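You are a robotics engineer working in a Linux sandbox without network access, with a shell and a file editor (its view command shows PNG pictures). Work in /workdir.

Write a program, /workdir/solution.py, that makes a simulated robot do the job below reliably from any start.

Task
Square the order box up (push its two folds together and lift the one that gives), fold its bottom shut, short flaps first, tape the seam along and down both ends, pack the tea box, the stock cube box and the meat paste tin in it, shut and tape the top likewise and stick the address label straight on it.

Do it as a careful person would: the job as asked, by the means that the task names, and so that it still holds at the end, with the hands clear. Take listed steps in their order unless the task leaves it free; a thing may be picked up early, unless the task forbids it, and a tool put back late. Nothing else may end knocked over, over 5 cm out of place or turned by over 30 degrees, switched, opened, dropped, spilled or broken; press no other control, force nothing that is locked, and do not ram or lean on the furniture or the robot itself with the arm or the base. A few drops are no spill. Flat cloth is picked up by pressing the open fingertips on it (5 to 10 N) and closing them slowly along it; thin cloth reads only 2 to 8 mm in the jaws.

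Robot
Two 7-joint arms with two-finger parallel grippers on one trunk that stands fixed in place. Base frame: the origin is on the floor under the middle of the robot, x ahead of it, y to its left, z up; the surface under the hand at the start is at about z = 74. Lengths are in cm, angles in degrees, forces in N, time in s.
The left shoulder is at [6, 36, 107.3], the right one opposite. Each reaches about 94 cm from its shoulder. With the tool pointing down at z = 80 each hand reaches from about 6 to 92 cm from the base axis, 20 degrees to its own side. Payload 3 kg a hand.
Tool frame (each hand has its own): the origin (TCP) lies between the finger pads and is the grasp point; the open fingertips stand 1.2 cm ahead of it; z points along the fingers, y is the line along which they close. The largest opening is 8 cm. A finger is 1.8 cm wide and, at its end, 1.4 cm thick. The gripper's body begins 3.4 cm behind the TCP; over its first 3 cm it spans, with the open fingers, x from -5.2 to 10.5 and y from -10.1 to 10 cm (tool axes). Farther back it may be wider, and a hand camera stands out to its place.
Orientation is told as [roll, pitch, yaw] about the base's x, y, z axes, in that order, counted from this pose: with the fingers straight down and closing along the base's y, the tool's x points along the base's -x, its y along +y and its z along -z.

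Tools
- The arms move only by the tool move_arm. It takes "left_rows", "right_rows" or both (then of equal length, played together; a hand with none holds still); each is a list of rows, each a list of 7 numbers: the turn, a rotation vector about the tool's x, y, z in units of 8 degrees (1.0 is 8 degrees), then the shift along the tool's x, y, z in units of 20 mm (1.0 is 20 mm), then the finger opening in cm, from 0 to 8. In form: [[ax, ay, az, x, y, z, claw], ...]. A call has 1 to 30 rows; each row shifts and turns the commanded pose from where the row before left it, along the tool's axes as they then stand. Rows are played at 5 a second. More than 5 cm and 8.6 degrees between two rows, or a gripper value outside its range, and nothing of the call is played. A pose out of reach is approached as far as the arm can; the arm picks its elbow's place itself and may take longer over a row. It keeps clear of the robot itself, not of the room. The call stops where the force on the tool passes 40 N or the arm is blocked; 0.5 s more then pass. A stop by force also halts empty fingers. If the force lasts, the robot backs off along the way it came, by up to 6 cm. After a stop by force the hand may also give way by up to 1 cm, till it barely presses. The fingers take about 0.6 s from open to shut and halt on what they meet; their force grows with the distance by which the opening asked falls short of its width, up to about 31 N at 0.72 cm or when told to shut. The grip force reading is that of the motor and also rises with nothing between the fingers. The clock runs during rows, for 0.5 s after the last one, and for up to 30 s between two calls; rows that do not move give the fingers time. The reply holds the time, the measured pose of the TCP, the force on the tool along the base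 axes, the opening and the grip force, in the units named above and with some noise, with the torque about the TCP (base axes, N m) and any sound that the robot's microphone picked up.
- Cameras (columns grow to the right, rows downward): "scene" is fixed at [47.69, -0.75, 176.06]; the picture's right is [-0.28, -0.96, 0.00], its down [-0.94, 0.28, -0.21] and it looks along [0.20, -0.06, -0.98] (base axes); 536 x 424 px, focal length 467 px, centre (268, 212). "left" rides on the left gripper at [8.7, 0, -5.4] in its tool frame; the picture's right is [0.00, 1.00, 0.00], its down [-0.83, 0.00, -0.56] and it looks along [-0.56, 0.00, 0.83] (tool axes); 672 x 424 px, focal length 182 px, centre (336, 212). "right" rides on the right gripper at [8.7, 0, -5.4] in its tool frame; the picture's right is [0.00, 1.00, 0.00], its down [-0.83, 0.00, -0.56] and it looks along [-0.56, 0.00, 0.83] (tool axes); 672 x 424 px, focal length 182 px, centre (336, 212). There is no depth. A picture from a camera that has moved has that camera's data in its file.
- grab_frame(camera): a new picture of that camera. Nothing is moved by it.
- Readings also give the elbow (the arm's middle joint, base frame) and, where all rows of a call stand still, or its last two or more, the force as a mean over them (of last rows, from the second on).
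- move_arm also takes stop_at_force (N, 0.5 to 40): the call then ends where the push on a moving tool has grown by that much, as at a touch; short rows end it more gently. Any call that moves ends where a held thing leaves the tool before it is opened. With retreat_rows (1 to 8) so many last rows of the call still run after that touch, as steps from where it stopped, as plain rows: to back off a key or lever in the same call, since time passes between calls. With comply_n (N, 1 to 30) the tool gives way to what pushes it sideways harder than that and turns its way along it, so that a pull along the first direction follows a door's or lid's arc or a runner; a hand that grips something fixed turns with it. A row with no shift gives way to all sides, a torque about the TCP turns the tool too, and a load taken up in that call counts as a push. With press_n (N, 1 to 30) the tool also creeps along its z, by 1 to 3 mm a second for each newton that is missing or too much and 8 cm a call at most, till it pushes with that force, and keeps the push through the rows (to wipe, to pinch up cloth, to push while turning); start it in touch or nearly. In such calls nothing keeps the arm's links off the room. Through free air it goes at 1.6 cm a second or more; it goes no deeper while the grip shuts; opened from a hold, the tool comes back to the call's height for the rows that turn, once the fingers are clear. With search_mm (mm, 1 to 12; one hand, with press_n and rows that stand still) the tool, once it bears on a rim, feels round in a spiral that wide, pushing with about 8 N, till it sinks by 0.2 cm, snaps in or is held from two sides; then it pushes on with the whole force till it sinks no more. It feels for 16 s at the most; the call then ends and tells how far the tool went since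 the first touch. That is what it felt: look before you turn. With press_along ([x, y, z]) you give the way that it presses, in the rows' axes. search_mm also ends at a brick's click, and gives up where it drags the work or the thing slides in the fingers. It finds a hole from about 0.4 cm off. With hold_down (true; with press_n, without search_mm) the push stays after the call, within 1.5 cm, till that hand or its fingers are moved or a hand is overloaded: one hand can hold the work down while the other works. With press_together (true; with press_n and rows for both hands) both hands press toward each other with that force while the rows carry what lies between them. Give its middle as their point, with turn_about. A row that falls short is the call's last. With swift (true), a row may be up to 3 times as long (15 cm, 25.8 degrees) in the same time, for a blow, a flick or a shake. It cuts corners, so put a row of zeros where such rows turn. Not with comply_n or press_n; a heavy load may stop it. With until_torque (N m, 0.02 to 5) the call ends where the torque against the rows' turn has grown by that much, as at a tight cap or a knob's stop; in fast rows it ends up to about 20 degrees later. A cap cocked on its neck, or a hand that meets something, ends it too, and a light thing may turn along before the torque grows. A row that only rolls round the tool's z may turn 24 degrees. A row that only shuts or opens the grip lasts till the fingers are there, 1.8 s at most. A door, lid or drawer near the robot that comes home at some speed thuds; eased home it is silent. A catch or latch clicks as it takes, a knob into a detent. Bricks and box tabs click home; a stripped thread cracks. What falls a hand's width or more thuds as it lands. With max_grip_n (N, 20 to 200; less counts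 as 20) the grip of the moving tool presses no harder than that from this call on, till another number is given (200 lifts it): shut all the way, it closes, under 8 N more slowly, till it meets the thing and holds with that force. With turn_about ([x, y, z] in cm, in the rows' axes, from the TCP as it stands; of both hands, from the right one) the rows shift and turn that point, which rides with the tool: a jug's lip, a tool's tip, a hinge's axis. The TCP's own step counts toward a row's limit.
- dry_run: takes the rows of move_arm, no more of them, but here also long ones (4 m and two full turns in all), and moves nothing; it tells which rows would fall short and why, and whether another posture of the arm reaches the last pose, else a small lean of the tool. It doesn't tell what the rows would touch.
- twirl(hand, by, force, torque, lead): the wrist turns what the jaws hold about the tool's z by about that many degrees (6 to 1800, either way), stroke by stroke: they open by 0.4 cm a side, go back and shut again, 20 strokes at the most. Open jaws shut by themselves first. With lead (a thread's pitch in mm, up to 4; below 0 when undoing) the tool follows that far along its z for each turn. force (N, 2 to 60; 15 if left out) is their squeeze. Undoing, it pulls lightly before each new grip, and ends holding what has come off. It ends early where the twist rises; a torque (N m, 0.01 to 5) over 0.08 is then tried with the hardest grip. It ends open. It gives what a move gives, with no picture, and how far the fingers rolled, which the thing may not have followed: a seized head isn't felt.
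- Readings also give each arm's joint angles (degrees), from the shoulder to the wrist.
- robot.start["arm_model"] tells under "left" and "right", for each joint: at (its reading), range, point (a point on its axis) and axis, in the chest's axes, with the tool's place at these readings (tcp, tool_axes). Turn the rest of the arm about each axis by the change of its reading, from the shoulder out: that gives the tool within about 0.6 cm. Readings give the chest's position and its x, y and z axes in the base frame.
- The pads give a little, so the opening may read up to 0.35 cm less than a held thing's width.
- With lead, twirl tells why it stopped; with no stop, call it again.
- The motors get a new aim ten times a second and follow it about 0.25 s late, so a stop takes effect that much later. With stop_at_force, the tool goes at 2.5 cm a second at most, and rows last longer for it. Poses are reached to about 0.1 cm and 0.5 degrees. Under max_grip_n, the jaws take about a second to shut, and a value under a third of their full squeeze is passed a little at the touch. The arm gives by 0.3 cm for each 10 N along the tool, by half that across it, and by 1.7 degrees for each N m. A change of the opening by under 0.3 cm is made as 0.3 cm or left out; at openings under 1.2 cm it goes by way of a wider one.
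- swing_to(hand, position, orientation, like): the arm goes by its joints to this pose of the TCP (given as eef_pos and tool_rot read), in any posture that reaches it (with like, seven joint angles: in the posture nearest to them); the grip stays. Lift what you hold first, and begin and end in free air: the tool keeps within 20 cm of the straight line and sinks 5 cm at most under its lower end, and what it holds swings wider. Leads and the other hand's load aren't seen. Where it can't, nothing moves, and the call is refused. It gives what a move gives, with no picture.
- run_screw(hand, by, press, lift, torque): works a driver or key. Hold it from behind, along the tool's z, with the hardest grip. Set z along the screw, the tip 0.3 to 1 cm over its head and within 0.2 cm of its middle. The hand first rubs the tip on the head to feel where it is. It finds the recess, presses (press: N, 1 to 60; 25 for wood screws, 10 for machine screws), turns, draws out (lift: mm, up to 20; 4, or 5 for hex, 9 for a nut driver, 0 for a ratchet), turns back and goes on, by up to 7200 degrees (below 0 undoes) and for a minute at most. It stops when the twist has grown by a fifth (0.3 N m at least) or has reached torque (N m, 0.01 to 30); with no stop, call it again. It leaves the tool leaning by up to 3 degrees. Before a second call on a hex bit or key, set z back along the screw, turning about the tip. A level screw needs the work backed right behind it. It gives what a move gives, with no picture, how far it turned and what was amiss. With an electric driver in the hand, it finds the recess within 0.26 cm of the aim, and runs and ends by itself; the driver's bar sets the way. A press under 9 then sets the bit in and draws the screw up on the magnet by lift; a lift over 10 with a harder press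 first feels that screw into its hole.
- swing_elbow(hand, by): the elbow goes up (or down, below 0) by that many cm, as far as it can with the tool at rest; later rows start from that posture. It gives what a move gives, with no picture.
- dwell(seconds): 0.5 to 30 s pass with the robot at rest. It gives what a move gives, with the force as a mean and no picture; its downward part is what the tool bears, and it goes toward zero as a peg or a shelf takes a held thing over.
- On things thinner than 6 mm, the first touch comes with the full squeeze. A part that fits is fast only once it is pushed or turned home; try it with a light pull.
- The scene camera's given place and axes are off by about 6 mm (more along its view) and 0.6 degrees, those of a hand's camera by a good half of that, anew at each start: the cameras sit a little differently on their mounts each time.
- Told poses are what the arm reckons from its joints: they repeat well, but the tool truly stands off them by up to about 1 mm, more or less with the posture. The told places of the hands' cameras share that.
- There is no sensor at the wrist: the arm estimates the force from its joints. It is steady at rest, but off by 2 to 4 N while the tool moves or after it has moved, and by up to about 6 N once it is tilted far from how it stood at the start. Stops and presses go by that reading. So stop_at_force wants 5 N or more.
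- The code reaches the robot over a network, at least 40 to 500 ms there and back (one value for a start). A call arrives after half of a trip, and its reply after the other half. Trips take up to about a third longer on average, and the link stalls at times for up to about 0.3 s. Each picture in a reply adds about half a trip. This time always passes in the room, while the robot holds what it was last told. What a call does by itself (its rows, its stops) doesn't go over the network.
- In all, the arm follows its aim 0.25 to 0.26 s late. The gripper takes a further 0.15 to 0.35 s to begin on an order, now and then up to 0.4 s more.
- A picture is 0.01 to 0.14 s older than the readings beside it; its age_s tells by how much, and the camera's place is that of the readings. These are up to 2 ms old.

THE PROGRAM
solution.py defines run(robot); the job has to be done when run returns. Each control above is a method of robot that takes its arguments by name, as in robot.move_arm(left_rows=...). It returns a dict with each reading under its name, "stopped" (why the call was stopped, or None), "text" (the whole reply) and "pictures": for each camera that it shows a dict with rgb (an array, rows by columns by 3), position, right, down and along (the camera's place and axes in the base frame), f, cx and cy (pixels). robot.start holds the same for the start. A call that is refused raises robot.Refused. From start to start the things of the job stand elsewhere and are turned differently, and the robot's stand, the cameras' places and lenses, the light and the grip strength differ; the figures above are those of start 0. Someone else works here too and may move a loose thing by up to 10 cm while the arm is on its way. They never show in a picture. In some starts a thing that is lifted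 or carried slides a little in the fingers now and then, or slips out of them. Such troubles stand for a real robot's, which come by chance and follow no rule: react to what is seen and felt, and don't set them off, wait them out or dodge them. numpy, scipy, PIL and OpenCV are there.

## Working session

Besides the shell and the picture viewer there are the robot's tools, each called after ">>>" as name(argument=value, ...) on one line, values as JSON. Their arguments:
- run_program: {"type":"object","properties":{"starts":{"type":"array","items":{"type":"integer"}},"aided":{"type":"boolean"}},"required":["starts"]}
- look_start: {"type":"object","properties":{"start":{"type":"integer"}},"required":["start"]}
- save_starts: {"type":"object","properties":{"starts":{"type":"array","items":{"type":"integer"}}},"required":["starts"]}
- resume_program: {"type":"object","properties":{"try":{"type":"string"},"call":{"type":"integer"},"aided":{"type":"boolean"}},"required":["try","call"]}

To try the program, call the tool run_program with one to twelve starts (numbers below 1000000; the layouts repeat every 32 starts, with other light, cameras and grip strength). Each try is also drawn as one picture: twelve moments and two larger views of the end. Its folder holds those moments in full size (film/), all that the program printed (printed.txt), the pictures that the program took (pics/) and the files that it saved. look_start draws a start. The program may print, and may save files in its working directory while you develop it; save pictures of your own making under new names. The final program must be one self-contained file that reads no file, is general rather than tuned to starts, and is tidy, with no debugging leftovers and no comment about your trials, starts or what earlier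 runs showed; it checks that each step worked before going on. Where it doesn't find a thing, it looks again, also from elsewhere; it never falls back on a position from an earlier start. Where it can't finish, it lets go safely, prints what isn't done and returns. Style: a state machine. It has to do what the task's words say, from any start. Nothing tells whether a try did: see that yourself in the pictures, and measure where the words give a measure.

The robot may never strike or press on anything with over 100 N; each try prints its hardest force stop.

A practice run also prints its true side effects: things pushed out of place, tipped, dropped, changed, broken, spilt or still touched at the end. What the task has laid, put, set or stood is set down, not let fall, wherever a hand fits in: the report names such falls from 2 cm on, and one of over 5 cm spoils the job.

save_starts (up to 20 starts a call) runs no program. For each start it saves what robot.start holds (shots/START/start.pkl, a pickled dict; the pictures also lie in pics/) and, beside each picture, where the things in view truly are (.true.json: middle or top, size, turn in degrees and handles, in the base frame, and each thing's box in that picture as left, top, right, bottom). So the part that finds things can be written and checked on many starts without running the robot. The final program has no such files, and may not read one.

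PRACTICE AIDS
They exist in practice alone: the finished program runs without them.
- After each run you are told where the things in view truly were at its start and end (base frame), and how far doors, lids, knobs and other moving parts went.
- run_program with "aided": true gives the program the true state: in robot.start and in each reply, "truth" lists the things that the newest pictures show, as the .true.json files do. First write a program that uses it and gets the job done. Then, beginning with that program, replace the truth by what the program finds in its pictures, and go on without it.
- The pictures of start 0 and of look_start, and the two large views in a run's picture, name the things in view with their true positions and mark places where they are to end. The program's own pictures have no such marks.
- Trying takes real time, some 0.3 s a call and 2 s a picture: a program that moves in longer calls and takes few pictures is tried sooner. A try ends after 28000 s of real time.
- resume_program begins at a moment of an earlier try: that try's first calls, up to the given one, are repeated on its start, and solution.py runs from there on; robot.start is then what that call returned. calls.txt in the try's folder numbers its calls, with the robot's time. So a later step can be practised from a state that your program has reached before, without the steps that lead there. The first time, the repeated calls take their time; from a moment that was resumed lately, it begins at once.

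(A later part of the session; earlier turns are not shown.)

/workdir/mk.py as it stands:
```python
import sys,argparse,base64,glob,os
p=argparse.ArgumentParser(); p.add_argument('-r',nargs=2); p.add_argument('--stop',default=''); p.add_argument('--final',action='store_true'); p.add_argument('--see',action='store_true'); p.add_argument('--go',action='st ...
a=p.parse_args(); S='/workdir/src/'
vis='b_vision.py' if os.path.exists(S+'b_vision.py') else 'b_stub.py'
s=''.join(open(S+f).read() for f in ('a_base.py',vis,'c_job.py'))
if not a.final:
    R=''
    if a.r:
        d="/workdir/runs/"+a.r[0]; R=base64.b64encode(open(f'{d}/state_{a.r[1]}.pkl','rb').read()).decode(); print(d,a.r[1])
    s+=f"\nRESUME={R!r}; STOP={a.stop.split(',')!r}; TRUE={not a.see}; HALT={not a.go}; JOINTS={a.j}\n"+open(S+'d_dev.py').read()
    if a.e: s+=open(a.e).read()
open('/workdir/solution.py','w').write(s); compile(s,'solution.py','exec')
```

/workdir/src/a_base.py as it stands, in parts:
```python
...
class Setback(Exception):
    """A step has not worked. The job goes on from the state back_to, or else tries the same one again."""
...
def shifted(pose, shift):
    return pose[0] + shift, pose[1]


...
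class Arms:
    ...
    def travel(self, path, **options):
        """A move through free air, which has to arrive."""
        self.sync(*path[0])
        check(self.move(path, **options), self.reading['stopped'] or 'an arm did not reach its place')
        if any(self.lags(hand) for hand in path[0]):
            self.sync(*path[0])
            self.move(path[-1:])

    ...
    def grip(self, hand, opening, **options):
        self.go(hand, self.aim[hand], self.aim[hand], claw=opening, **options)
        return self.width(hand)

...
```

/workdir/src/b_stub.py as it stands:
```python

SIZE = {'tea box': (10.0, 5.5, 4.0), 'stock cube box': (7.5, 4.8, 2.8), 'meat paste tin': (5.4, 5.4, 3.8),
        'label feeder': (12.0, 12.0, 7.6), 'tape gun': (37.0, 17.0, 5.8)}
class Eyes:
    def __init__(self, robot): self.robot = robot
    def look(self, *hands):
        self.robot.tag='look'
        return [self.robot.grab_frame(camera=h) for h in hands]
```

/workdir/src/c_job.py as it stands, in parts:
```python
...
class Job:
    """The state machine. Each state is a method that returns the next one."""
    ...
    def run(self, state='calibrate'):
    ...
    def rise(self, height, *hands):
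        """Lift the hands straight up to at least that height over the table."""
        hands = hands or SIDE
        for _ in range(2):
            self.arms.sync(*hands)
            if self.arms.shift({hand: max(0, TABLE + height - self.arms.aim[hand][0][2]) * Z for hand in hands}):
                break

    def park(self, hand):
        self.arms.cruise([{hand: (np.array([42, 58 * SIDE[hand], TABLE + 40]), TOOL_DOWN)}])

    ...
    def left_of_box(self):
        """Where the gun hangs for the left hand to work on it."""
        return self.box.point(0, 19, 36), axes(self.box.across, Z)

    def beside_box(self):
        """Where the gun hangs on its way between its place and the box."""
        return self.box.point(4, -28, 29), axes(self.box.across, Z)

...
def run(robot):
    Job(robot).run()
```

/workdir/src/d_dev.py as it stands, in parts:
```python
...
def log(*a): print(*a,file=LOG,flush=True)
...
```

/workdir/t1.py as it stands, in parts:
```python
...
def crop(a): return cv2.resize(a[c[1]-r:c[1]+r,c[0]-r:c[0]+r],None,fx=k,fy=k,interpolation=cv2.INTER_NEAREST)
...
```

>>> run_program(starts=[1,5,9,14,19,26], aided=true)

```text
start 1: the program ran to its end; ended at 0 s after 0 calls; force stops 0; side effects: none; picture: runs/120_start1/film.png
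truly, at the start (base frame, cm): order box middle [73.4, 3.7, 74.2], turned -93.0 degrees; tea box middle [72.0, 21.3, 76.0], turned -172.0 degrees; order box inside top [68.9, 3.9, 82.8], turned -93.0 degrees; stock cube box middle [82.9, -30.7, 75.4], turned -84.0 degrees; meat paste tin middle [61.4, -29.2, 75.9], turned -83.0 degrees; address label middle [67.2, 33.9, 81.5], turned -52.0 degrees; order box back bottom flap middle [63.0, -12.7, 75.2], turned to 0.0 degrees (shut 90.0, open 0.0); label feeder middle [69.2, 35.5, 77.7], turned -52.0 degrees; order box back wall middle [72.4, -13.3, 75.2], turned to 178.0 degrees (shut 90.0, open 0.0); order box left bottom flap middle [64.6, 7.7, 74.9], turned to 0.0 degrees (shut 90.0, open 0.0); order box left wall middle [73.6, 7.2, 74.9], turned to 2.0 degrees (shut 90.0, open 0.0); order box front bottom flap middle [64.0, 4.2, 74.2], turned to 0.0 degrees (shut 90.0, open 0.0); order box back top flap middle [81.8, -13.8, 75.2], turned to 0.0 degrees (shut 90.0, open 0.0); order box left top flap middle [82.6, 6.7, 74.9], turned to 0.0 degrees (shut 90.0, open 0.0); order box front top flap middle [82.8, 3.1, 74.2], turned to 0.0 degrees (shut 90.0, open 0.0); red tape gun middle [84.7, -45.1, 76.9], turned 4.0 degrees
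truly, at the end (base frame, cm): order box middle [73.4, 3.7, 74.2], turned -93.0 degrees; tea box middle [72.0, 21.3, 76.0], turned -172.0 degrees; order box inside top [68.9, 3.9, 82.8], turned -93.0 degrees; stock cube box middle [82.9, -30.7, 75.4], turned -84.0 degrees; meat paste tin middle [61.4, -29.2, 75.9], turned -83.0 degrees; address label middle [67.2, 33.9, 81.5], turned -52.0 degrees; order box back bottom flap middle [63.0, -12.7, 75.2], turned to 0.0 degrees (shut 90.0, open 0.0); label feeder middle [69.2, 35.5, 77.7], turned -52.0 degrees; order box back wall middle [72.4, -13.3, 75.2], turned to 178.0 degrees (shut 90.0, open 0.0); order box left bottom flap middle [64.6, 7.7, 74.9], turned to 0.0 degrees (shut 90.0, open 0.0); order box left wall middle [73.6, 7.2, 74.9], turned to 2.0 degrees (shut 90.0, open 0.0); order box front bottom flap middle [64.0, 4.2, 74.2], turned to 0.0 degrees (shut 90.0, open 0.0); order box back top flap middle [81.8, -13.8, 75.2], turned to 0.0 degrees (shut 90.0, open 0.0); order box left top flap middle [82.6, 6.7, 74.9], turned to 0.0 degrees (shut 90.0, open 0.0); order box front top flap middle [82.8, 3.1, 74.2], turned to 0.0 degrees (shut 90.0, open 0.0); red tape gun middle [84.7, -45.1, 76.9], turned 4.0 degrees
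truly, parts that move: order box back bottom flap turns from 90 (shut) to 0 (open) degrees: 0 at the start, 0 to 0 on the way, 0 at the end; order box back wall turns from 90 (shut) to 0 (open) degrees: 178 at the start, 178 to 178 on the way, 178 at the end; order box left bottom flap turns from 90 (shut) to 0 (open) degrees: 0 at the start, 0 to 0 on the way, 0 at the end; order box left wall turns from 90 (shut) to 0 (open) degrees: 2 at the start, 2 to 2 on the way, 2 at the end; order box front bottom flap turns from 90 (shut) to 0 (open) degrees: 0 at the start, 0 to 0 on the way, 0 at the end; order box back top flap turns from 90 (shut) to 0 (open) degrees: 0 at the start, 0 to 0 on the way, 0 at the end; order box left top flap turns from 90 (shut) to 0 (open) degrees: 0 at the start, 0 to 0 on the way, 0 at the end; order box front top flap turns from 90 (shut) to 0 (open) degrees: 0 at the start, 0 to 0 on the way, 0 at the end
Traceback (most recent call last):
  File "solution.py", line 2090, in run
    if 'experiment' in globals(): experiment(job,spy)
                                  ~~~~~~~~~~^^^^^^^^^
  File "solution.py", line 2106, in experiment
    job.run()
    ~~~~~~~^^
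  File "solution.py", line 838, in run
    state = self.step(state)
  File "solution.py", line 2050, in step
    pickle.dump(blob,open(f'state_{spy.n}.pkl','wb'))
    ~~~~~~~~~~~^^^^^^^^^^^^^^^^^^^^^^^^^^^^^^^^^^^^^^
AttributeError: Can't get local object 'experiment.<locals>.present'

start 5: the program ran to its end; ended at 0 s after 0 calls; force stops 0; side effects: none; picture: runs/120_start5/film.png
truly, at the start (base frame, cm): order box middle [70.2, 3.5, 74.2], turned -81.0 degrees; tea box middle [76.8, 41.4, 76.0], turned 133.0 degrees; order box inside top [65.8, 2.8, 82.8], turned -81.0 degrees; stock cube box middle [82.4, -30.4, 75.4], turned 27.0 degrees; meat paste tin middle [66.6, -32.1, 75.9], turned -68.0 degrees; address label middle [71.6, 24.6, 81.5], turned -78.0 degrees; label feeder middle [74.1, 25.2, 77.7], turned -78.0 degrees; order box back bottom flap middle [63.6, -14.7, 75.2], turned to 0.0 degrees (shut 90.0, open 0.0); order box back wall middle [72.9, -13.2, 75.2], turned to 178.0 degrees (shut 90.0, open 0.0); order box back top flap middle [82.1, -11.8, 75.2], turned to 0.0 degrees (shut 90.0, open 0.0); order box left wall middle [69.6, 7.0, 74.9], turned to 2.0 degrees (shut 90.0, open 0.0); order box left bottom flap middle [60.8, 5.6, 74.9], turned to 0.0 degrees (shut 90.0, open 0.0); red tape gun middle [81.8, -46.2, 76.9], turned -2.0 degrees; order box left top flap middle [78.5, 8.4, 74.9], turned to 0.0 degrees (shut 90.0, open 0.0); order box front bottom flap middle [60.9, 2.1, 74.2], turned to 0.0 degrees (shut 90.0, open 0.0); order box front top flap middle [79.5, 5.0, 74.2], turned to 0.0 degrees (shut 90.0, open 0.0)
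truly, at the end (base frame, cm): order box middle [70.2, 3.5, 74.2], turned -81.0 degrees; tea box middle [76.8, 41.4, 76.0], turned 133.0 degrees; order box inside top [65.8, 2.8, 82.8], turned -81.0 degrees; stock cube box middle [82.4, -30.4, 75.4], turned 27.0 degrees; meat paste tin middle [66.6, -32.1, 75.9], turned -68.0 degrees; address label middle [71.6, 24.6, 81.5], turned -78.0 degrees; label feeder middle [74.1, 25.2, 77.7], turned -78.0 degrees; order box back bottom flap middle [63.6, -14.7, 75.2], turned to 0.0 degrees (shut 90.0, open 0.0); order box back wall middle [72.9, -13.2, 75.2], turned to 178.0 degrees (shut 90.0, open 0.0); order box back top flap middle [82.1, -11.8, 75.2], turned to 0.0 degrees (shut 90.0, open 0.0); order box left wall middle [69.6, 7.0, 74.9], turned to 2.0 degrees (shut 90.0, open 0.0); order box left bottom flap middle [60.8, 5.6, 74.9], turned to 0.0 degrees (shut 90.0, open 0.0); red tape gun middle [81.8, -46.2, 76.9], turned -2.0 degrees; order box left top flap middle [78.5, 8.4, 74.9], turned to 0.0 degrees (shut 90.0, open 0.0); order box front bottom flap middle [60.9, 2.1, 74.2], turned to 0.0 degrees (shut 90.0, open 0.0); order box front top flap middle [79.5, 5.0, 74.2], turned to 0.0 degrees (shut 90.0, open 0.0)
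truly, parts that move: order box back bottom flap turns from 90 (shut) to 0 (open) degrees: 0 at the start, 0 to 0 on the way, 0 at the end; order box back wall turns from 90 (shut) to 0 (open) degrees: 178 at the start, 178 to 178 on the way, 178 at the end; order box back top flap turns from 90 (shut) to 0 (open) degrees: 0 at the start, 0 to 0 on the way, 0 at the end; order box left wall turns from 90 (shut) to 0 (open) degrees: 2 at the start, 2 to 2 on the way, 2 at the end; order box left bottom flap turns from 90 (shut) to 0 (open) degrees: 0 at the start, 0 to 0 on the way, 0 at the end; order box left top flap turns from 90 (shut) to 0 (open) degrees: 0 at the start, 0 to 0 on the way, 0 at the end; order box front bottom flap turns from 90 (shut) to 0 (open) degrees: 0 at the start, 0 to 0 on the way, 0 at the end; order box front top flap turns from 90 (shut) to 0 (open) degrees: 0 at the start, 0 to 0 on the way, 0 at the end
Traceback (most recent call last):
  File "solution.py", line 2090, in run
    if 'experiment' in globals(): experiment(job,spy)
                                  ~~~~~~~~~~^^^^^^^^^
  File "solution.py", line 2106, in experiment
    job.run()
    ~~~~~~~^^
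  File "solution.py", line 838, in run
    state = self.step(state)
  File "solution.py", line 2050, in step
    pickle.dump(blob,open(f'state_{spy.n}.pkl','wb'))
    ~~~~~~~~~~~^^^^^^^^^^^^^^^^^^^^^^^^^^^^^^^^^^^^^^
AttributeError: Can't get local object 'experiment.<locals>.present'

start 9: the program ran to its end; ended at 0 s after 0 calls; force stops 0; side effects: none; picture: runs/120_start9/film.png
truly, at the start (base frame, cm): order box middle [68.8, 6.2, 74.2], turned -87.0 degrees; tea box middle [64.5, 25.8, 76.0], turned 160.0 degrees; order box inside top [64.4, 6.0, 82.8], turned -87.0 degrees; stock cube box middle [80.6, -26.4, 75.4], turned 6.0 degrees; meat paste tin middle [61.0, -27.2, 75.9], turned -90.0 degrees; address label middle [81.2, 32.4, 81.5], turned -59.0 degrees; order box left bottom flap middle [59.7, 9.3, 74.9], turned to 0.0 degrees (shut 90.0, open 0.0); order box front bottom flap middle [59.4, 5.7, 74.2], turned to 0.0 degrees (shut 90.0, open 0.0); order box left wall middle [68.7, 9.7, 74.9], turned to 2.0 degrees (shut 90.0, open 0.0); order box back bottom flap middle [60.2, -11.2, 75.2], turned to 0.0 degrees (shut 90.0, open 0.0); order box back wall middle [69.6, -10.8, 75.2], turned to 178.0 degrees (shut 90.0, open 0.0); order box left top flap middle [77.6, 10.1, 74.9], turned to 0.0 degrees (shut 90.0, open 0.0); label feeder middle [83.4, 33.8, 77.7], turned -59.0 degrees; order box front top flap middle [78.2, 6.6, 74.2], turned to 0.0 degrees (shut 90.0, open 0.0); red tape gun middle [70.9, -40.2, 76.9], turned -4.0 degrees; order box back top flap middle [78.9, -10.4, 75.2], turned to 0.0 degrees (shut 90.0, open 0.0)
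truly, at the end (base frame, cm): order box middle [68.8, 6.2, 74.2], turned -87.0 degrees; tea box middle [64.5, 25.8, 76.0], turned 160.0 degrees; order box inside top [64.4, 6.0, 82.8], turned -87.0 degrees; stock cube box middle [80.6, -26.4, 75.4], turned 6.0 degrees; meat paste tin middle [61.0, -27.2, 75.9], turned -90.0 degrees; address label middle [81.2, 32.4, 81.5], turned -59.0 degrees; order box left bottom flap middle [59.7, 9.3, 74.9], turned to 0.0 degrees (shut 90.0, open 0.0); order box front bottom flap middle [59.4, 5.7, 74.2], turned to 0.0 degrees (shut 90.0, open 0.0); order box left wall middle [68.7, 9.7, 74.9], turned to 2.0 degrees (shut 90.0, open 0.0); order box back bottom flap middle [60.2, -11.2, 75.2], turned to 0.0 degrees (shut 90.0, open 0.0); order box back wall middle [69.6, -10.8, 75.2], turned to 178.0 degrees (shut 90.0, open 0.0); order box left top flap middle [77.6, 10.1, 74.9], turned to 0.0 degrees (shut 90.0, open 0.0); label feeder middle [83.4, 33.8, 77.7], turned -59.0 degrees; order box front top flap middle [78.2, 6.6, 74.2], turned to 0.0 degrees (shut 90.0, open 0.0); red tape gun middle [70.9, -40.2, 76.9], turned -4.0 degrees; order box back top flap middle [78.9, -10.4, 75.2], turned to 0.0 degrees (shut 90.0, open 0.0)
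truly, parts that move: order box left bottom flap turns from 90 (shut) to 0 (open) degrees: 0 at the start, 0 to 0 on the way, 0 at the end; order box front bottom flap turns from 90 (shut) to 0 (open) degrees: 0 at the start, 0 to 0 on the way, 0 at the end; order box left wall turns from 90 (shut) to 0 (open) degrees: 2 at the start, 2 to 2 on the way, 2 at the end; order box back bottom flap turns from 90 (shut) to 0 (open) degrees: 0 at the start, 0 to 0 on the way, 0 at the end; order box back wall turns from 90 (shut) to 0 (open) degrees: 178 at the start, 178 to 178 on the way, 178 at the end; order box left top flap turns from 90 (shut) to 0 (open) degrees: 0 at the start, 0 to 0 on the way, 0 at the end; order box front top flap turns from 90 (shut) to 0 (open) degrees: 0 at the start, 0 to 0 on the way, 0 at the end; order box back top flap turns from 90 (shut) to 0 (open) degrees: 0 at the start, 0 to 0 on the way, 0 at the end
Traceback (most recent call last):
  File "solution.py", line 2090, in run
    if 'experiment' in globals(): experiment(job,spy)
                                  ~~~~~~~~~~^^^^^^^^^
  File "solution.py", line 2106, in experiment
    job.run()
    ~~~~~~~^^
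  File "solution.py", line 838, in run
    state = self.step(state)
  File "solution.py", line 2050, in step
    pickle.dump(blob,open(f'state_{spy.n}.pkl','wb'))
    ~~~~~~~~~~~^^^^^^^^^^^^^^^^^^^^^^^^^^^^^^^^^^^^^^
AttributeError: Can't get local object 'experiment.<locals>.present'

start 14: the program ran to its end; ended at 0 s after 0 calls; force stops 0; side effects: none; picture: runs/120_start14/film.png
truly, at the start (base frame, cm): tea box middle [66.2, 33.4, 76.0], turned -123.0 degrees; order box inside top [61.7, 13.2, 82.8], turned -92.0 degrees; stock cube box middle [80.0, -21.9, 75.4], turned 24.0 degrees; meat paste tin middle [68.7, -22.9, 75.9], turned -109.0 degrees; address label middle [78.6, 35.0, 81.5], turned -98.0 degrees; order box left bottom flap middle [57.3, 16.8, 74.9], turned to 0.0 degrees (shut 90.0, open 0.0); order box left wall middle [66.3, 16.6, 74.9], turned to 2.0 degrees (shut 90.0, open 0.0); order box front bottom flap middle [56.8, 13.3, 74.2], turned to 0.0 degrees (shut 90.0, open 0.0); order box left top flap middle [75.3, 16.3, 74.9], turned to 0.0 degrees (shut 90.0, open 0.0); label feeder middle [81.1, 34.7, 77.7], turned -98.0 degrees; order box right bottom flap middle [56.6, -7.2, 74.5], turned to -0.0 degrees (shut 90.0, open 0.0); order box back bottom flap middle [56.3, -3.7, 75.2], turned to 0.0 degrees (shut 90.0, open 0.0); order box front top flap middle [75.6, 12.8, 74.2], turned to 0.0 degrees (shut 90.0, open 0.0); order box right wall middle [65.6, -7.5, 74.5], turned to 2.0 degrees (shut 90.0, open 0.0); order box back wall middle [65.7, -3.9, 75.2], turned to 178.0 degrees (shut 90.0, open 0.0); order box right top flap middle [74.6, -7.7, 74.5], turned to -0.0 degrees (shut 90.0, open 0.0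)
truly, at the end (base frame, cm): tea box middle [66.2, 33.4, 76.0], turned -123.0 degrees; order box inside top [61.7, 13.2, 82.8], turned -92.0 degrees; stock cube box middle [80.0, -21.9, 75.4], turned 24.0 degrees; meat paste tin middle [68.7, -22.9, 75.9], turned -109.0 degrees; address label middle [78.6, 35.0, 81.5], turned -98.0 degrees; order box left bottom flap middle [57.3, 16.8, 74.9], turned to 0.0 degrees (shut 90.0, open 0.0); order box left wall middle [66.3, 16.6, 74.9], turned to 2.0 degrees (shut 90.0, open 0.0); order box front bottom flap middle [56.8, 13.3, 74.2], turned to 0.0 degrees (shut 90.0, open 0.0); order box left top flap middle [75.3, 16.3, 74.9], turned to 0.0 degrees (shut 90.0, open 0.0); label feeder middle [81.1, 34.7, 77.7], turned -98.0 degrees; order box right bottom flap middle [56.6, -7.2, 74.5], turned to -0.0 degrees (shut 90.0, open 0.0); order box back bottom flap middle [56.3, -3.7, 75.2], turned to 0.0 degrees (shut 90.0, open 0.0); order box front top flap middle [75.6, 12.8, 74.2], turned to 0.0 degrees (shut 90.0, open 0.0); order box right wall middle [65.6, -7.5, 74.5], turned to 2.0 degrees (shut 90.0, open 0.0); order box back wall middle [65.7, -3.9, 75.2], turned to 178.0 degrees (shut 90.0, open 0.0); order box right top flap middle [74.6, -7.7, 74.5], turned to -0.0 degrees (shut 90.0, open 0.0)
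truly, parts that move: order box left bottom flap turns from 90 (shut) to 0 (open) degrees: 0 at the start, 0 to 0 on the way, 0 at the end; order box left wall turns from 90 (shut) to 0 (open) degrees: 2 at the start, 2 to 2 on the way, 2 at the end; order box front bottom flap turns from 90 (shut) to 0 (open) degrees: 0 at the start, 0 to 0 on the way, 0 at the end; order box left top flap turns from 90 (shut) to 0 (open) degrees: 0 at the start, 0 to 0 on the way, 0 at the end; order box right bottom flap turns from 90 (shut) to 0 (open) degrees: -0 at the start, -0 to -0 on the way, -0 at the end; order box back bottom flap turns from 90 (shut) to 0 (open) degrees: 0 at the start, 0 to 0 on the way, 0 at the end; order box front top flap turns from 90 (shut) to 0 (open) degrees: 0 at the start, 0 to 0 on the way, 0 at the end; order box right wall turns from 90 (shut) to 0 (open) degrees: 2 at the start, 2 to 2 on the way, 2 at the end
Traceback (most recent call last):
  File "solution.py", line 2090, in run
    if 'experiment' in globals(): experiment(job,spy)
                                  ~~~~~~~~~~^^^^^^^^^
  File "solution.py", line 2106, in experiment
    job.run()
    ~~~~~~~^^
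  File "solution.py", line 838, in run
    state = self.step(state)
  File "solution.py", line 2050, in step
    pickle.dump(blob,open(f'state_{spy.n}.pkl','wb'))
    ~~~~~~~~~~~^^^^^^^^^^^^^^^^^^^^^^^^^^^^^^^^^^^^^^
AttributeError: Can't get local object 'experiment.<locals>.present'

start 19: the program ran to its end; ended at 0 s after 0 calls; force stops 0; side effects: none; picture: runs/120_start19/film.png
truly, at the start (base frame, cm): tea box middle [65.8, 32.0, 76.0], turned -16.0 degrees; order box inside top [69.0, -0.5, 82.8], turned -90.0 degrees; stock cube box middle [78.8, -35.5, 75.4], turned 12.0 degrees; meat paste tin middle [66.6, -35.4, 75.9], turned -43.0 degrees; address label middle [79.5, 28.0, 81.5], turned -90.0 degrees; order box back bottom flap middle [64.1, -17.5, 75.2], turned to 0.0 degrees (shut 90.0, open 0.0); order box right bottom flap middle [64.5, -21.0, 74.5], turned to -0.0 degrees (shut 90.0, open 0.0); order box left bottom flap middle [64.5, 3.0, 74.9], turned to 0.0 degrees (shut 90.0, open 0.0); order box front bottom flap middle [64.1, -0.5, 74.2], turned to 0.0 degrees (shut 90.0, open 0.0); order box right wall middle [73.5, -21.0, 74.5], turned to 2.0 degrees (shut 90.0, open 0.0); order box back wall middle [73.5, -17.5, 75.2], turned to 178.0 degrees (shut 90.0, open 0.0); order box left wall middle [73.5, 3.0, 74.9], turned to 2.0 degrees (shut 90.0, open 0.0); label feeder middle [82.1, 28.0, 77.7], turned -90.0 degrees
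truly, at the end (base frame, cm): tea box middle [65.8, 32.0, 76.0], turned -16.0 degrees; order box inside top [69.0, -0.5, 82.8], turned -90.0 degrees; stock cube box middle [78.8, -35.5, 75.4], turned 12.0 degrees; meat paste tin middle [66.6, -35.4, 75.9], turned -43.0 degrees; address label middle [79.5, 28.0, 81.5], turned -90.0 degrees; order box back bottom flap middle [64.1, -17.5, 75.2], turned to 0.0 degrees (shut 90.0, open 0.0); order box right bottom flap middle [64.5, -21.0, 74.5], turned to -0.0 degrees (shut 90.0, open 0.0); order box left bottom flap middle [64.5, 3.0, 74.9], turned to 0.0 degrees (shut 90.0, open 0.0); order box front bottom flap middle [64.1, -0.5, 74.2], turned to 0.0 degrees (shut 90.0, open 0.0); order box right wall middle [73.5, -21.0, 74.5], turned to 2.0 degrees (shut 90.0, open 0.0); order box back wall middle [73.5, -17.5, 75.2], turned to 178.0 degrees (shut 90.0, open 0.0); order box left wall middle [73.5, 3.0, 74.9], turned to 2.0 degrees (shut 90.0, open 0.0); label feeder middle [82.1, 28.0, 77.7], turned -90.0 degrees
truly, parts that move: order box back bottom flap turns from 90 (shut) to 0 (open) degrees: 0 at the start, 0 to 0 on the way, 0 at the end; order box right bottom flap turns from 90 (shut) to 0 (open) degrees: -0 at the start, -0 to -0 on the way, -0 at the end; order box left bottom flap turns from 90 (shut) to 0 (open) degrees: 0 at the start, 0 to 0 on the way, 0 at the end; order box front bottom flap turns from 90 (shut) to 0 (open) degrees: 0 at the start, 0 to 0 on the way, 0 at the end; order box right wall turns from 90 (shut) to 0 (open) degrees: 2 at the start, 2 to 2 on the way, 2 at the end; order box back wall turns from 90 (shut) to 0 (open) degrees: 178 at the start, 178 to 178 on the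 way, 178 at the end; order box left wall turns from 90 (shut) to 0 (open) degrees: 2 at the start, 2 to 2 on the way, 2 at the end
Traceback (most recent call last):
  File "solution.py", line 2090, in run
    if 'experiment' in globals(): experiment(job,spy)
                                  ~~~~~~~~~~^^^^^^^^^
  File "solution.py", line 2106, in experiment
    job.run()
    ~~~~~~~^^
  File "solution.py", line 838, in run
    state = self.step(state)
  File "solution.py", line 2050, in step
    pickle.dump(blob,open(f'state_{spy.n}.pkl','wb'))
    ~~~~~~~~~~~^^^^^^^^^^^^^^^^^^^^^^^^^^^^^^^^^^^^^^
AttributeError: Can't get local object 'experiment.<locals>.present'

start 26: the program ran to its end; ended at 0 s after 0 calls; force stops 0; side effects: none; picture: runs/120_start26/film.png
truly, at the start (base frame, cm): tea box middle [56.4, 26.5, 76.0], turned -145.0 degrees; order box inside top [59.0, 4.5, 82.8], turned -90.0 degrees; stock cube box middle [66.0, -31.5, 75.4], turned -4.0 degrees; meat paste tin middle [56.0, -29.0, 75.9], turned -40.0 degrees; address label middle [69.5, 33.0, 81.5], turned -90.0 degrees; order box back bottom flap middle [54.1, -12.5, 75.2], turned to 0.0 degrees (shut 90.0, open 0.0); order box right bottom flap middle [54.5, -16.0, 74.5], turned to -0.0 degrees (shut 90.0, open 0.0); order box left bottom flap middle [54.5, 8.0, 74.9], turned to 0.0 degrees (shut 90.0, open 0.0); order box back wall middle [63.5, -12.5, 75.2], turned to 178.0 degrees (shut 90.0, open 0.0); order box right wall middle [63.5, -16.0, 74.5], turned to 2.0 degrees (shut 90.0, open 0.0); order box front bottom flap middle [54.1, 4.5, 74.2], turned to 0.0 degrees (shut 90.0, open 0.0); order box left wall middle [63.5, 8.0, 74.9], turned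 to 2.0 degrees (shut 90.0, open 0.0); label feeder middle [72.1, 33.0, 77.7], turned -90.0 degrees; order box back top flap middle [72.9, -12.5, 75.2], turned to 0.0 degrees (shut 90.0, open 0.0); order box left top flap middle [72.5, 8.0, 74.9], turned to 0.0 degrees (shut 90.0, open 0.0); order box front top flap middle [72.9, 4.5, 74.2], turned to 0.0 degrees (shut 90.0, open 0.0)
truly, at the end (base frame, cm): tea box middle [56.4, 26.5, 76.0], turned -145.0 degrees; order box inside top [59.0, 4.5, 82.8], turned -90.0 degrees; stock cube box middle [66.0, -31.5, 75.4], turned -4.0 degrees; meat paste tin middle [56.0, -29.0, 75.9], turned -40.0 degrees; address label middle [69.5, 33.0, 81.5], turned -90.0 degrees; order box back bottom flap middle [54.1, -12.5, 75.2], turned to 0.0 degrees (shut 90.0, open 0.0); order box right bottom flap middle [54.5, -16.0, 74.5], turned to -0.0 degrees (shut 90.0, open 0.0); order box left bottom flap middle [54.5, 8.0, 74.9], turned to 0.0 degrees (shut 90.0, open 0.0); order box back wall middle [63.5, -12.5, 75.2], turned to 178.0 degrees (shut 90.0, open 0.0); order box right wall middle [63.5, -16.0, 74.5], turned to 2.0 degrees (shut 90.0, open 0.0); order box front bottom flap middle [54.1, 4.5, 74.2], turned to 0.0 degrees (shut 90.0, open 0.0); order box left wall middle [63.5, 8.0, 74.9], turned to 2.0 degrees (shut 90.0, open 0.0); label feeder middle [72.1, 33.0, 77.7], turned -90.0 degrees; order box back top flap middle [72.9, -12.5, 75.2], turned to 0.0 degrees (shut 90.0, open 0.0); order box left top flap middle [72.5, 8.0, 74.9], turned to 0.0 degrees (shut 90.0, open 0.0); order box front top flap middle [72.9, 4.5, 74.2], turned to 0.0 degrees (shut 90.0, open 0.0)
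truly, parts that move: order box back bottom flap turns from 90 (shut) to 0 (open) degrees: 0 at the start, 0 to 0 on the way, 0 at the end; order box right bottom flap turns from 90 (shut) to 0 (open) degrees: -0 at the start, -0 to -0 on the way, -0 at the end; order box left bottom flap turns from 90 (shut) to 0 (open) degrees: 0 at the start, 0 to 0 on the way, 0 at the end; order box back wall turns from 90 (shut) to 0 (open) degrees: 178 at the start, 178 to 178 on the way, 178 at the end; order box right wall turns from 90 (shut) to 0 (open) degrees: 2 at the start, 2 to 2 on the way, 2 at the end; order box front bottom flap turns from 90 (shut) to 0 (open) degrees: 0 at the start, 0 to 0 on the way, 0 at the end; order box left wall turns from 90 (shut) to 0 (open) degrees: 2 at the start, 2 to 2 on the way, 2 at the end; order box back top flap turns from 90 (shut) to 0 (open) degrees: 0 at the start, 0 to 0 on the way, 0 at the end
Traceback (most recent call last):
  File "solution.py", line 2090, in run
    if 'experiment' in globals(): experiment(job,spy)
                                  ~~~~~~~~~~^^^^^^^^^
  File "solution.py", line 2106, in experiment
    job.run()
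    ~~~~~~~^^
  File "solution.py", line 838, in run
    state = self.step(state)
  File "solution.py", line 2050, in step
    pickle.dump(blob,open(f'state_{spy.n}.pkl','wb'))
    ~~~~~~~~~~~^^^^^^^^^^^^^^^^^^^^^^^^^^^^^^^^^^^^^^
AttributeError: Can't get local object 'experiment.<locals>.present'
```

```bash
cd /workdir; cat > e.py <<'E'
def experiment(job,spy):
    usual=Job.present_gun; st={'n':0}
    def present(job):
        if st['n']: return usual(job)
        st['n']=1; a=job.arms
        a.travel([{'right': job.beside_box()}], step=2.5, turn=6)
        hanging=job.left_of_box(); job.park('left'); job.rise(job.deck+29,'right')
        a.travel([{'right':shifted(hanging,(job.deck-7)*Z)},{'right':hanging}],step=2.5)
        a.grip('right',6); spy.dwell(seconds=2); a.grip('right',0); log('OWN DROP')
        raise Setback('own drop')
    Job.present_gun=present
    job.run()
E
python mk.py --go --see -j -e e.py --stop turn_upright
```

```text
(no output)
```

>>> run_program(starts=[1,9,14,26], aided=true)

```text
start 1: the program ran to its end; ended at 541 s after 321 calls; force stops 0; side effects: none; picture: runs/121_start1/film.png
truly, at the start (base frame, cm): order box middle [73.4, 3.7, 74.2], turned -93.0 degrees; tea box middle [72.0, 21.3, 76.0], turned -172.0 degrees; order box inside top [68.9, 3.9, 82.8], turned -93.0 degrees; stock cube box middle [82.9, -30.7, 75.4], turned -84.0 degrees; meat paste tin middle [61.4, -29.2, 75.9], turned -83.0 degrees; address label middle [67.2, 33.9, 81.5], turned -52.0 degrees; order box back bottom flap middle [63.0, -12.7, 75.2], turned to 0.0 degrees (shut 90.0, open 0.0); label feeder middle [69.2, 35.5, 77.7], turned -52.0 degrees; order box back wall middle [72.4, -13.3, 75.2], turned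 to 178.0 degrees (shut 90.0, open 0.0); order box left bottom flap middle [64.6, 7.7, 74.9], turned to 0.0 degrees (shut 90.0, open 0.0); order box left wall middle [73.6, 7.2, 74.9], turned to 2.0 degrees (shut 90.0, open 0.0); order box front bottom flap middle [64.0, 4.2, 74.2], turned to 0.0 degrees (shut 90.0, open 0.0); order box back top flap middle [81.8, -13.8, 75.2], turned to 0.0 degrees (shut 90.0, open 0.0); order box left top flap middle [82.6, 6.7, 74.9], turned to 0.0 degrees (shut 90.0, open 0.0); order box front top flap middle [82.8, 3.1, 74.2], turned to 0.0 degrees (shut 90.0, open 0.0); red tape gun middle [84.7, -45.1, 76.9], turned 4.0 degrees
truly, at the end (base frame, cm): order box middle [60.6, -12.9, 87.6], turned -11.0 degrees; tea box middle [72.0, 22.2, 76.0], turned -176.0 degrees; stock cube box middle [82.9, -30.7, 75.4], turned -84.0 degrees; meat paste tin middle [61.4, -29.2, 75.9], turned -83.0 degrees; address label middle [67.2, 33.9, 81.5], turned -52.0 degrees; order box front bottom flap middle [61.2, -9.9, 95.7], turned to 45.4 degrees (shut 90.0, open 0.0); order box left bottom flap middle [54.8, -3.0, 92.4], turned to 89.2 degrees (shut 90.0, open 0.0); order box back bottom flap middle [64.0, 1.1, 95.8], turned to 44.2 degrees (shut 90.0, open 0.0); order box left wall middle [50.6, -2.0, 87.6], turned to 87.7 degrees (shut 90.0, open 0.0); order box back wall middle [64.6, 4.0, 87.6], turned to 92.3 degrees (shut 90.0, open 0.0); order box right bottom flap middle [70.3, -5.8, 92.0], turned to 94.3 degrees (shut 90.0, open 0.0); red tape gun middle [65.4, 14.5, 82.7], turned -166.0 degrees; order box left top flap middle [50.6, -2.0, 78.7], turned to 0.0 degrees (shut 90.0, open 0.0); order box front top flap middle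 [60.6, -12.8, 78.3], turned to 1.0 degrees (shut 90.0, open 0.0)
truly, parts that move: order box back bottom flap turns from 90 (shut) to 0 (open) degrees: 0 at the start, -1.5 to 89 on the way, 44.2 at the end; order box back wall turns from 90 (shut) to 0 (open) degrees: 178 at the start, 48.2 to 178 on the way, 92.3 at the end; order box left bottom flap turns from 90 (shut) to 0 (open) degrees: 0 at the start, 0 to 153.5 on the way, 89.2 at the end; order box left wall turns from 90 (shut) to 0 (open) degrees: 2 at the start, 2 to 131.8 on the way, 87.7 at the end; order box front bottom flap turns from 90 (shut) to 0 (open) degrees: 0 at the start, -1.5 to 90.4 on the way, 45.4 at the end; order box back top flap turns from 90 (shut) to 0 (open) degrees: 0 at the start, -0.6 to 0.9 on the way, 0.1 at the end; order box left top flap turns from 90 (shut) to 0 (open) degrees: 0 at the start, 0 to 0 on the way, 0 at the end; order box front top flap turns from 90 (shut) to 0 (open) degrees: 0 at the start, -0.5 to 1 on the way, 1 at the end
tape: own drop
tape: the tape gun is not to be seen
tape: the tape gun is not to be seen
tape: the tape gun is not to be seen
tape: the tape gun is not to be seen
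tape: the tape gun is not to be seen
tape: the tape gun is not to be seen
tape: the tape gun is not to be seen
tape: the tape gun is not to be seen
tape: the tape gun is not to be seen
Not done: tape the bottom, pack the goods, fold the top shut, tape the top, stick the label on, put the tape gun back

start 9: the program ran to its end; ended at 389 s after 197 calls; force stops 0; side effects: none; picture: runs/121_start9/film.png
truly, at the start (base frame, cm): order box middle [68.8, 6.2, 74.2], turned -87.0 degrees; tea box middle [64.5, 25.8, 76.0], turned 160.0 degrees; order box inside top [64.4, 6.0, 82.8], turned -87.0 degrees; stock cube box middle [80.6, -26.4, 75.4], turned 6.0 degrees; meat paste tin middle [61.0, -27.2, 75.9], turned -90.0 degrees; address label middle [81.2, 32.4, 81.5], turned -59.0 degrees; order box left bottom flap middle [59.7, 9.3, 74.9], turned to 0.0 degrees (shut 90.0, open 0.0); order box front bottom flap middle [59.4, 5.7, 74.2], turned to 0.0 degrees (shut 90.0, open 0.0); order box left wall middle [68.7, 9.7, 74.9], turned to 2.0 degrees (shut 90.0, open 0.0); order box back bottom flap middle [60.2, -11.2, 75.2], turned to 0.0 degrees (shut 90.0, open 0.0); order box back wall middle [69.6, -10.8, 75.2], turned to 178.0 degrees (shut 90.0, open 0.0); order box left top flap middle [77.6, 10.1, 74.9], turned to 0.0 degrees (shut 90.0, open 0.0); label feeder middle [83.4, 33.8, 77.7], turned -59.0 degrees; order box front top flap middle [78.2, 6.6, 74.2], turned to 0.0 degrees (shut 90.0, open 0.0); red tape gun middle [70.9, -40.2, 76.9], turned -4.0 degrees; order box back top flap middle [78.9, -10.4, 75.2], turned to 0.0 degrees (shut 90.0, open 0.0)
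truly, at the end (base frame, cm): order box middle [60.4, -11.8, 87.6], turned -10.0 degrees; tea box middle [64.5, 25.8, 76.0], turned 160.0 degrees; order box inside top [62.0, -3.3, 92.1], turned -10.0 degrees; stock cube box middle [80.6, -26.4, 75.4], turned 6.0 degrees; meat paste tin middle [61.0, -27.2, 75.9], turned -90.0 degrees; address label middle [81.2, 32.4, 81.5], turned -59.0 degrees; order box front bottom flap middle [61.2, -7.6, 92.7], turned to 90.2 degrees (shut 90.0, open 0.0); order box left bottom flap middle [54.5, -2.1, 92.2], turned to 91.0 degrees (shut 90.0, open 0.0); order box back bottom flap middle [63.4, 0.9, 92.7], turned to 90.4 degrees (shut 90.0, open 0.0); order box left wall middle [50.3, -1.1, 87.6], turned to 87.7 degrees (shut 90.0, open 0.0); order box back wall middle [64.2, 5.2, 87.6], turned to 92.3 degrees (shut 90.0, open 0.0); order box front top flap middle [60.4, -11.8, 78.3], turned to 0.4 degrees (shut 90.0, open 0.0); order box left top flap middle [50.3, -1.1, 78.7], turned to 0.0 degrees (shut 90.0, open 0.0); order box back top flap middle [64.1, 5.1, 78.3], turned to 1.0 degrees (shut 90.0, open 0.0)
truly, parts that move: order box left bottom flap turns from 90 (shut) to 0 (open) degrees: 0 at the start, 0 to 155.2 on the way, 91 at the end; order box front bottom flap turns from 90 (shut) to 0 (open) degrees: 0 at the start, -0.3 to 90.5 on the way, 90.2 at the end; order box left wall turns from 90 (shut) to 0 (open) degrees: 2 at the start, 2 to 132.5 on the way, 87.7 at the end; order box back bottom flap turns from 90 (shut) to 0 (open) degrees: 0 at the start, 0 to 90.4 on the way, 90.4 at the end; order box back wall turns from 90 (shut) to 0 (open) degrees: 178 at the start, 47.5 to 178 on the way,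 92.3 at the end; order box left top flap turns from 90 (shut) to 0 (open) degrees: 0 at the start, 0 to 0 on the way, 0 at the end; order box front top flap turns from 90 (shut) to 0 (open) degrees: 0 at the start, -0.6 to 0.9 on the way, 0.4 at the end; order box back top flap turns from 90 (shut) to 0 (open) degrees: 0 at the start, 0 to 1.7 on the way, 1 at the end
tape: own drop

start 14: the program ran to its end; ended at 517 s after 313 calls; force stops 0; side effects: none; picture: runs/121_start14/film.png
truly, at the start (base frame, cm): tea box middle [66.2, 33.4, 76.0], turned -123.0 degrees; order box inside top [61.7, 13.2, 82.8], turned -92.0 degrees; stock cube box middle [80.0, -21.9, 75.4], turned 24.0 degrees; meat paste tin middle [68.7, -22.9, 75.9], turned -109.0 degrees; address label middle [78.6, 35.0, 81.5], turned -98.0 degrees; order box left bottom flap middle [57.3, 16.8, 74.9], turned to 0.0 degrees (shut 90.0, open 0.0); order box left wall middle [66.3, 16.6, 74.9], turned to 2.0 degrees (shut 90.0, open 0.0); order box front bottom flap middle [56.8, 13.3, 74.2], turned to 0.0 degrees (shut 90.0, open 0.0); order box left top flap middle [75.3, 16.3, 74.9], turned to 0.0 degrees (shut 90.0, open 0.0); label feeder middle [81.1, 34.7, 77.7], turned -98.0 degrees; order box right bottom flap middle [56.6, -7.2, 74.5], turned to -0.0 degrees (shut 90.0, open 0.0); order box back bottom flap middle [56.3, -3.7, 75.2], turned to 0.0 degrees (shut 90.0, open 0.0); order box front top flap middle [75.6, 12.8, 74.2], turned to 0.0 degrees (shut 90.0, open 0.0); order box right wall middle [65.6, -7.5, 74.5], turned to 2.0 degrees (shut 90.0, open 0.0); order box back wall middle [65.7, -3.9, 75.2], turned to 178.0 degrees (shut 90.0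, open 0.0); order box right top flap middle [74.6, -7.7, 74.5], turned to -0.0 degrees (shut 90.0, open 0.0)
truly, at the end (base frame, cm): order box middle [59.5, -11.6, 87.6], turned -9.0 degrees; tea box middle [66.2, 33.6, 76.0], turned -123.0 degrees; stock cube box middle [80.0, -21.9, 75.4], turned 24.0 degrees; meat paste tin middle [68.7, -22.9, 75.9], turned -109.0 degrees; address label middle [78.6, 35.0, 81.5], turned -98.0 degrees; order box front bottom flap middle [60.0, -8.6, 95.8], turned to 45.0 degrees (shut 90.0, open 0.0); order box left bottom flap middle [53.4, -2.0, 92.0], turned to 94.9 degrees (shut 90.0, open 0.0); order box back bottom flap middle [62.4, 2.4, 95.8], turned to 45.0 degrees (shut 90.0, open 0.0); order box left wall middle [49.1, -1.2, 87.6], turned to 87.7 degrees (shut 90.0, open 0.0); order box back wall middle [62.8, 5.4, 87.6], turned to 92.3 degrees (shut 90.0, open 0.0); order box right bottom flap middle [69.0, -4.1, 92.0], turned to 94.7 degrees (shut 90.0, open 0.0); order box left top flap middle [49.1, -1.2, 78.7], turned to 0.0 degrees (shut 90.0, open 0.0); order box front top flap middle [59.5, -11.5, 78.3], turned to 1.6 degrees (shut 90.0, open 0.0); order box right wall middle [73.2, -5.0, 87.6], turned to 87.7 degrees (shut 90.0, open 0.0)
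truly, parts that move: order box left bottom flap turns from 90 (shut) to 0 (open) degrees: 0 at the start, 0 to 161.6 on the way, 94.9 at the end; order box left wall turns from 90 (shut) to 0 (open) degrees: 2 at the start, 2 to 132.4 on the way, 87.7 at the end; order box front bottom flap turns from 90 (shut) to 0 (open) degrees: 0 at the start, -0.2 to 90.4 on the way, 45 at the end; order box left top flap turns from 90 (shut) to 0 (open) degrees: 0 at the start, 0 to 0 on the way, 0 at the end; order box right bottom flap turns from 90 (shut) to 0 (open) degrees: -0 at the start, -0 to 156.6 on the way, 94.7 at the end; order box back bottom flap turns from 90 (shut) to 0 (open) degrees: 0 at the start, -0.1 to 90.4 on the way, 45 at the end; order box front top flap turns from 90 (shut) to 0 (open) degrees: 0 at the start, 0 to 1.7 on the way, 1.6 at the end; order box right wall turns from 90 (shut) to 0 (open) degrees: 2 at the start, 2 to 132.4 on the way, 87.7 at the end
tape: own drop
tape: the tape gun is not to be seen
tape: the tape gun is not to be seen
tape: the tape gun is not to be seen
tape: the tape gun is not to be seen
tape: the tape gun is not to be seen
tape: the tape gun is not to be seen
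tape: the tape gun is not to be seen
tape: the tape gun is not to be seen
tape: the tape gun is not to be seen
Not done: tape the bottom, pack the goods, fold the top shut, tape the top, stick the label on, put the tape gun back

start 26: the program ran to its end; ended at 515 s after 321 calls; force stops 0; side effects: none; picture: runs/121_start26/film.png
truly, at the start (base frame, cm): tea box middle [56.4, 26.5, 76.0], turned -145.0 degrees; order box inside top [59.0, 4.5, 82.8], turned -90.0 degrees; stock cube box middle [66.0, -31.5, 75.4], turned -4.0 degrees; meat paste tin middle [56.0, -29.0, 75.9], turned -40.0 degrees; address label middle [69.5, 33.0, 81.5], turned -90.0 degrees; order box back bottom flap middle [54.1, -12.5, 75.2], turned to 0.0 degrees (shut 90.0, open 0.0); order box right bottom flap middle [54.5, -16.0, 74.5], turned to -0.0 degrees (shut 90.0, open 0.0); order box left bottom flap middle [54.5, 8.0, 74.9], turned to 0.0 degrees (shut 90.0, open 0.0); order box back wall middle [63.5, -12.5, 75.2], turned to 178.0 degrees (shut 90.0, open 0.0); order box right wall middle [63.5, -16.0, 74.5], turned to 2.0 degrees (shut 90.0, open 0.0); order box front bottom flap middle [54.1, 4.5, 74.2], turned to 0.0 degrees (shut 90.0, open 0.0); order box left wall middle [63.5, 8.0, 74.9], turned to 2.0 degrees (shut 90.0, open 0.0); label feeder middle [72.1, 33.0, 77.7], turned -90.0 degrees; order box back top flap middle [72.9, -12.5, 75.2], turned to 0.0 degrees (shut 90.0, open 0.0); order box left top flap middle [72.5, 8.0, 74.9], turned to 0.0 degrees (shut 90.0, open 0.0); order box front top flap middle [72.9, 4.5, 74.2], turned to 0.0 degrees (shut 90.0, open 0.0)
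truly, at the end (base frame, cm): order box middle [59.7, -14.2, 87.6], turned -13.0 degrees; tea box middle [56.4, 26.5, 76.0], turned -145.0 degrees; order box inside top [61.6, -5.7, 92.1], turned -13.0 degrees; stock cube box middle [66.0, -31.5, 75.4], turned -4.0 degrees; meat paste tin middle [55.9, -29.7, 75.9], turned -39.0 degrees; address label middle [69.5, 33.0, 81.5], turned -90.0 degrees; order box front bottom flap middle [60.4, -11.2, 95.8], turned to 44.8 degrees (shut 90.0, open 0.0); order box back bottom flap middle [63.5, -0.3, 95.8], turned to 44.2 degrees (shut 90.0, open 0.0); order box left bottom flap middle [54.2, -4.2, 92.1], turned to 93.4 degrees (shut 90.0, open 0.0); order box left wall middle [50.1, -3.1, 87.6], turned to 87.7 degrees (shut 90.0, open 0.0); order box back wall middle [64.2, 2.6, 87.6], turned to 92.3 degrees (shut 90.0, open 0.0); order box right bottom flap middle [69.7, -7.4, 92.0], turned to 94.0 degrees (shut 90.0, open 0.0); order box left top flap middle [50.1, -3.1, 78.7], turned to 0.0 degrees (shut 90.0, open 0.0); order box front top flap middle [59.7, -14.1, 78.3], turned to 1.0 degrees (shut 90.0, open 0.0); order box right wall middle [73.8, -8.5, 87.6], turned to 87.7 degrees (shut 90.0, open 0.0)
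truly, parts that move: order box back bottom flap turns from 90 (shut) to 0 (open) degrees: 0 at the start, 0 to 89.6 on the way, 44.2 at the end; order box right bottom flap turns from 90 (shut) to 0 (open) degrees: -0 at the start, -0 to 162.9 on the way, 94 at the end; order box left bottom flap turns from 90 (shut) to 0 (open) degrees: 0 at the start, 0 to 159.2 on the way, 93.4 at the end; order box back wall turns from 90 (shut) to 0 (open) degrees: 178 at the start, 48 to 178 on the way, 92.3 at the end; order box right wall turns from 90 (shut) to 0 (open) degrees: 2 at the start, 2 to 132 on the way, 87.7 at the end; order box front bottom flap turns from 90 (shut) to 0 (open) degrees: 0 at the start, -0.2 to 90.4 on the way, 44.8 at the end; order box left wall turns from 90 (shut) to 0 (open) degrees: 2 at the start, 2 to 132 on the way, 87.7 at the end; order box back top flap turns from 90 (shut) to 0 (open) degrees: 0 at the start, 0 to 0.9 on the way, 0.5 at the end
tape: own drop
tape: the tape gun is not to be seen
tape: the tape gun is not to be seen
tape: the tape gun is not to be seen
tape: the tape gun is not to be seen
tape: the tape gun is not to be seen
tape: the tape gun is not to be seen
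tape: the tape gun is not to be seen
tape: the tape gun is not to be seen
tape: the tape gun is not to be seen
Not done: tape the bottom, pack the goods, fold the top shut, tape the top, stick the label on, put the tape gun back
```

```bash
cd /workdir; for s in 1 9 14 26; do echo "--- $s"; grep -A14 "OWN DROP" runs/121_start$s/log.txt | grep "THING\|==" | cut -c1-200 | head -3; grep "THING.*tape gun" runs/121_start$s/log.txt | tail -2 | cut -c1-200; done; python - <<'E'
from PIL import Image
import glob
ims=[]
for s in (1,9,14,26):
    im=Image.open(f'/workdir/runs/121_start{s}/film.png'); ims.append(im.crop((0,600,1280,1000)))
o=Image.new('RGB',(1280,1600))
for i,im in enumerate(ims): o.paste(im,(0,400*i))
o.save('/workdir/v/a.png')
E
```

```text
--- 1
== tape call 132 t234
   THING p44 tape gun None [0.0,0.0][0.0,0.0]  ([65.4, 14.5, 82.7], -166.0, 90)
   THING p46 tape gun None [0.0,0.0][0.0,0.0]  ([65.4, 14.5, 82.7], -166.0, 90)
   THING p148 tape gun None [0.0,0.54][0.62,0.0]  ([65.4, 14.5, 82.7], -166.0, 90)
   THING p150 tape gun None [0.0,0.56][0.47,0.35]  ([65.4, 14.5, 82.7], -166.0, 90)
--- 9
== tape call 122 t239
   THING p42 tape gun [68.3,-47.1,7.7] [0.98,0.98][0.88,0.65] err[0.1,-0.1,-0.3] ([71.2, -44.9, 76.9], 8.0, 0)
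   THING p46 tape gun [68.2,-47.0,7.6] [1.0] err[0.1,-0.1,-0.4] ([71.2, -44.9, 76.9], 8.0, 0)
   THING p49 tape gun [67.9,-41.8,-3.9] [0.98,1.0][0.74,0.73] err[0.1,-0.1,0.1] ([71.1, -40.2, 76.9], -4.0, 0)
   THING p56 tape gun [67.9,-41.8,-3.9] [0.98,1.0][0.76,0.73] err[0.1,-0.1,0.1] ([71.1, -40.2, 76.9], -4.0, 0)
--- 14
== tape call 124 t220
   THING p42 tape gun None [0.0,0.0][0.0,0.09]  ([75.8, 7.8, 76.7], 161.0, 176)
   THING p44 tape gun None [0.0,0.0][0.0,0.0]  ([75.8, 7.8, 76.7], 161.0, 176)
   THING p146 tape gun None [0.42,0.0][0.59,0.08]  ([75.8, 7.8, 76.7], 161.0, 176)
   THING p148 tape gun None [0.0,0.5][0.54,0.57]  ([75.8, 7.8, 76.7], 161.0, 176)
--- 26
== tape call 132 t223
   THING p44 tape gun None [0.0,0.0][0.0,0.0]  ([83.7, 7.4, 78.9], 123.0, 90)
   THING p46 tape gun None [0.0,0.0][0.0,0.0]  ([83.7, 7.4, 78.9], 123.0, 90)
   THING p148 tape gun None [0.44,0.01][0.27,0.43]  ([83.7, 7.4, 78.9], 123.0, 90)
   THING p150 tape gun None [0.47,0.0][0.51,0.49]  ([83.7, 7.4, 78.9], 123.0, 90)
```

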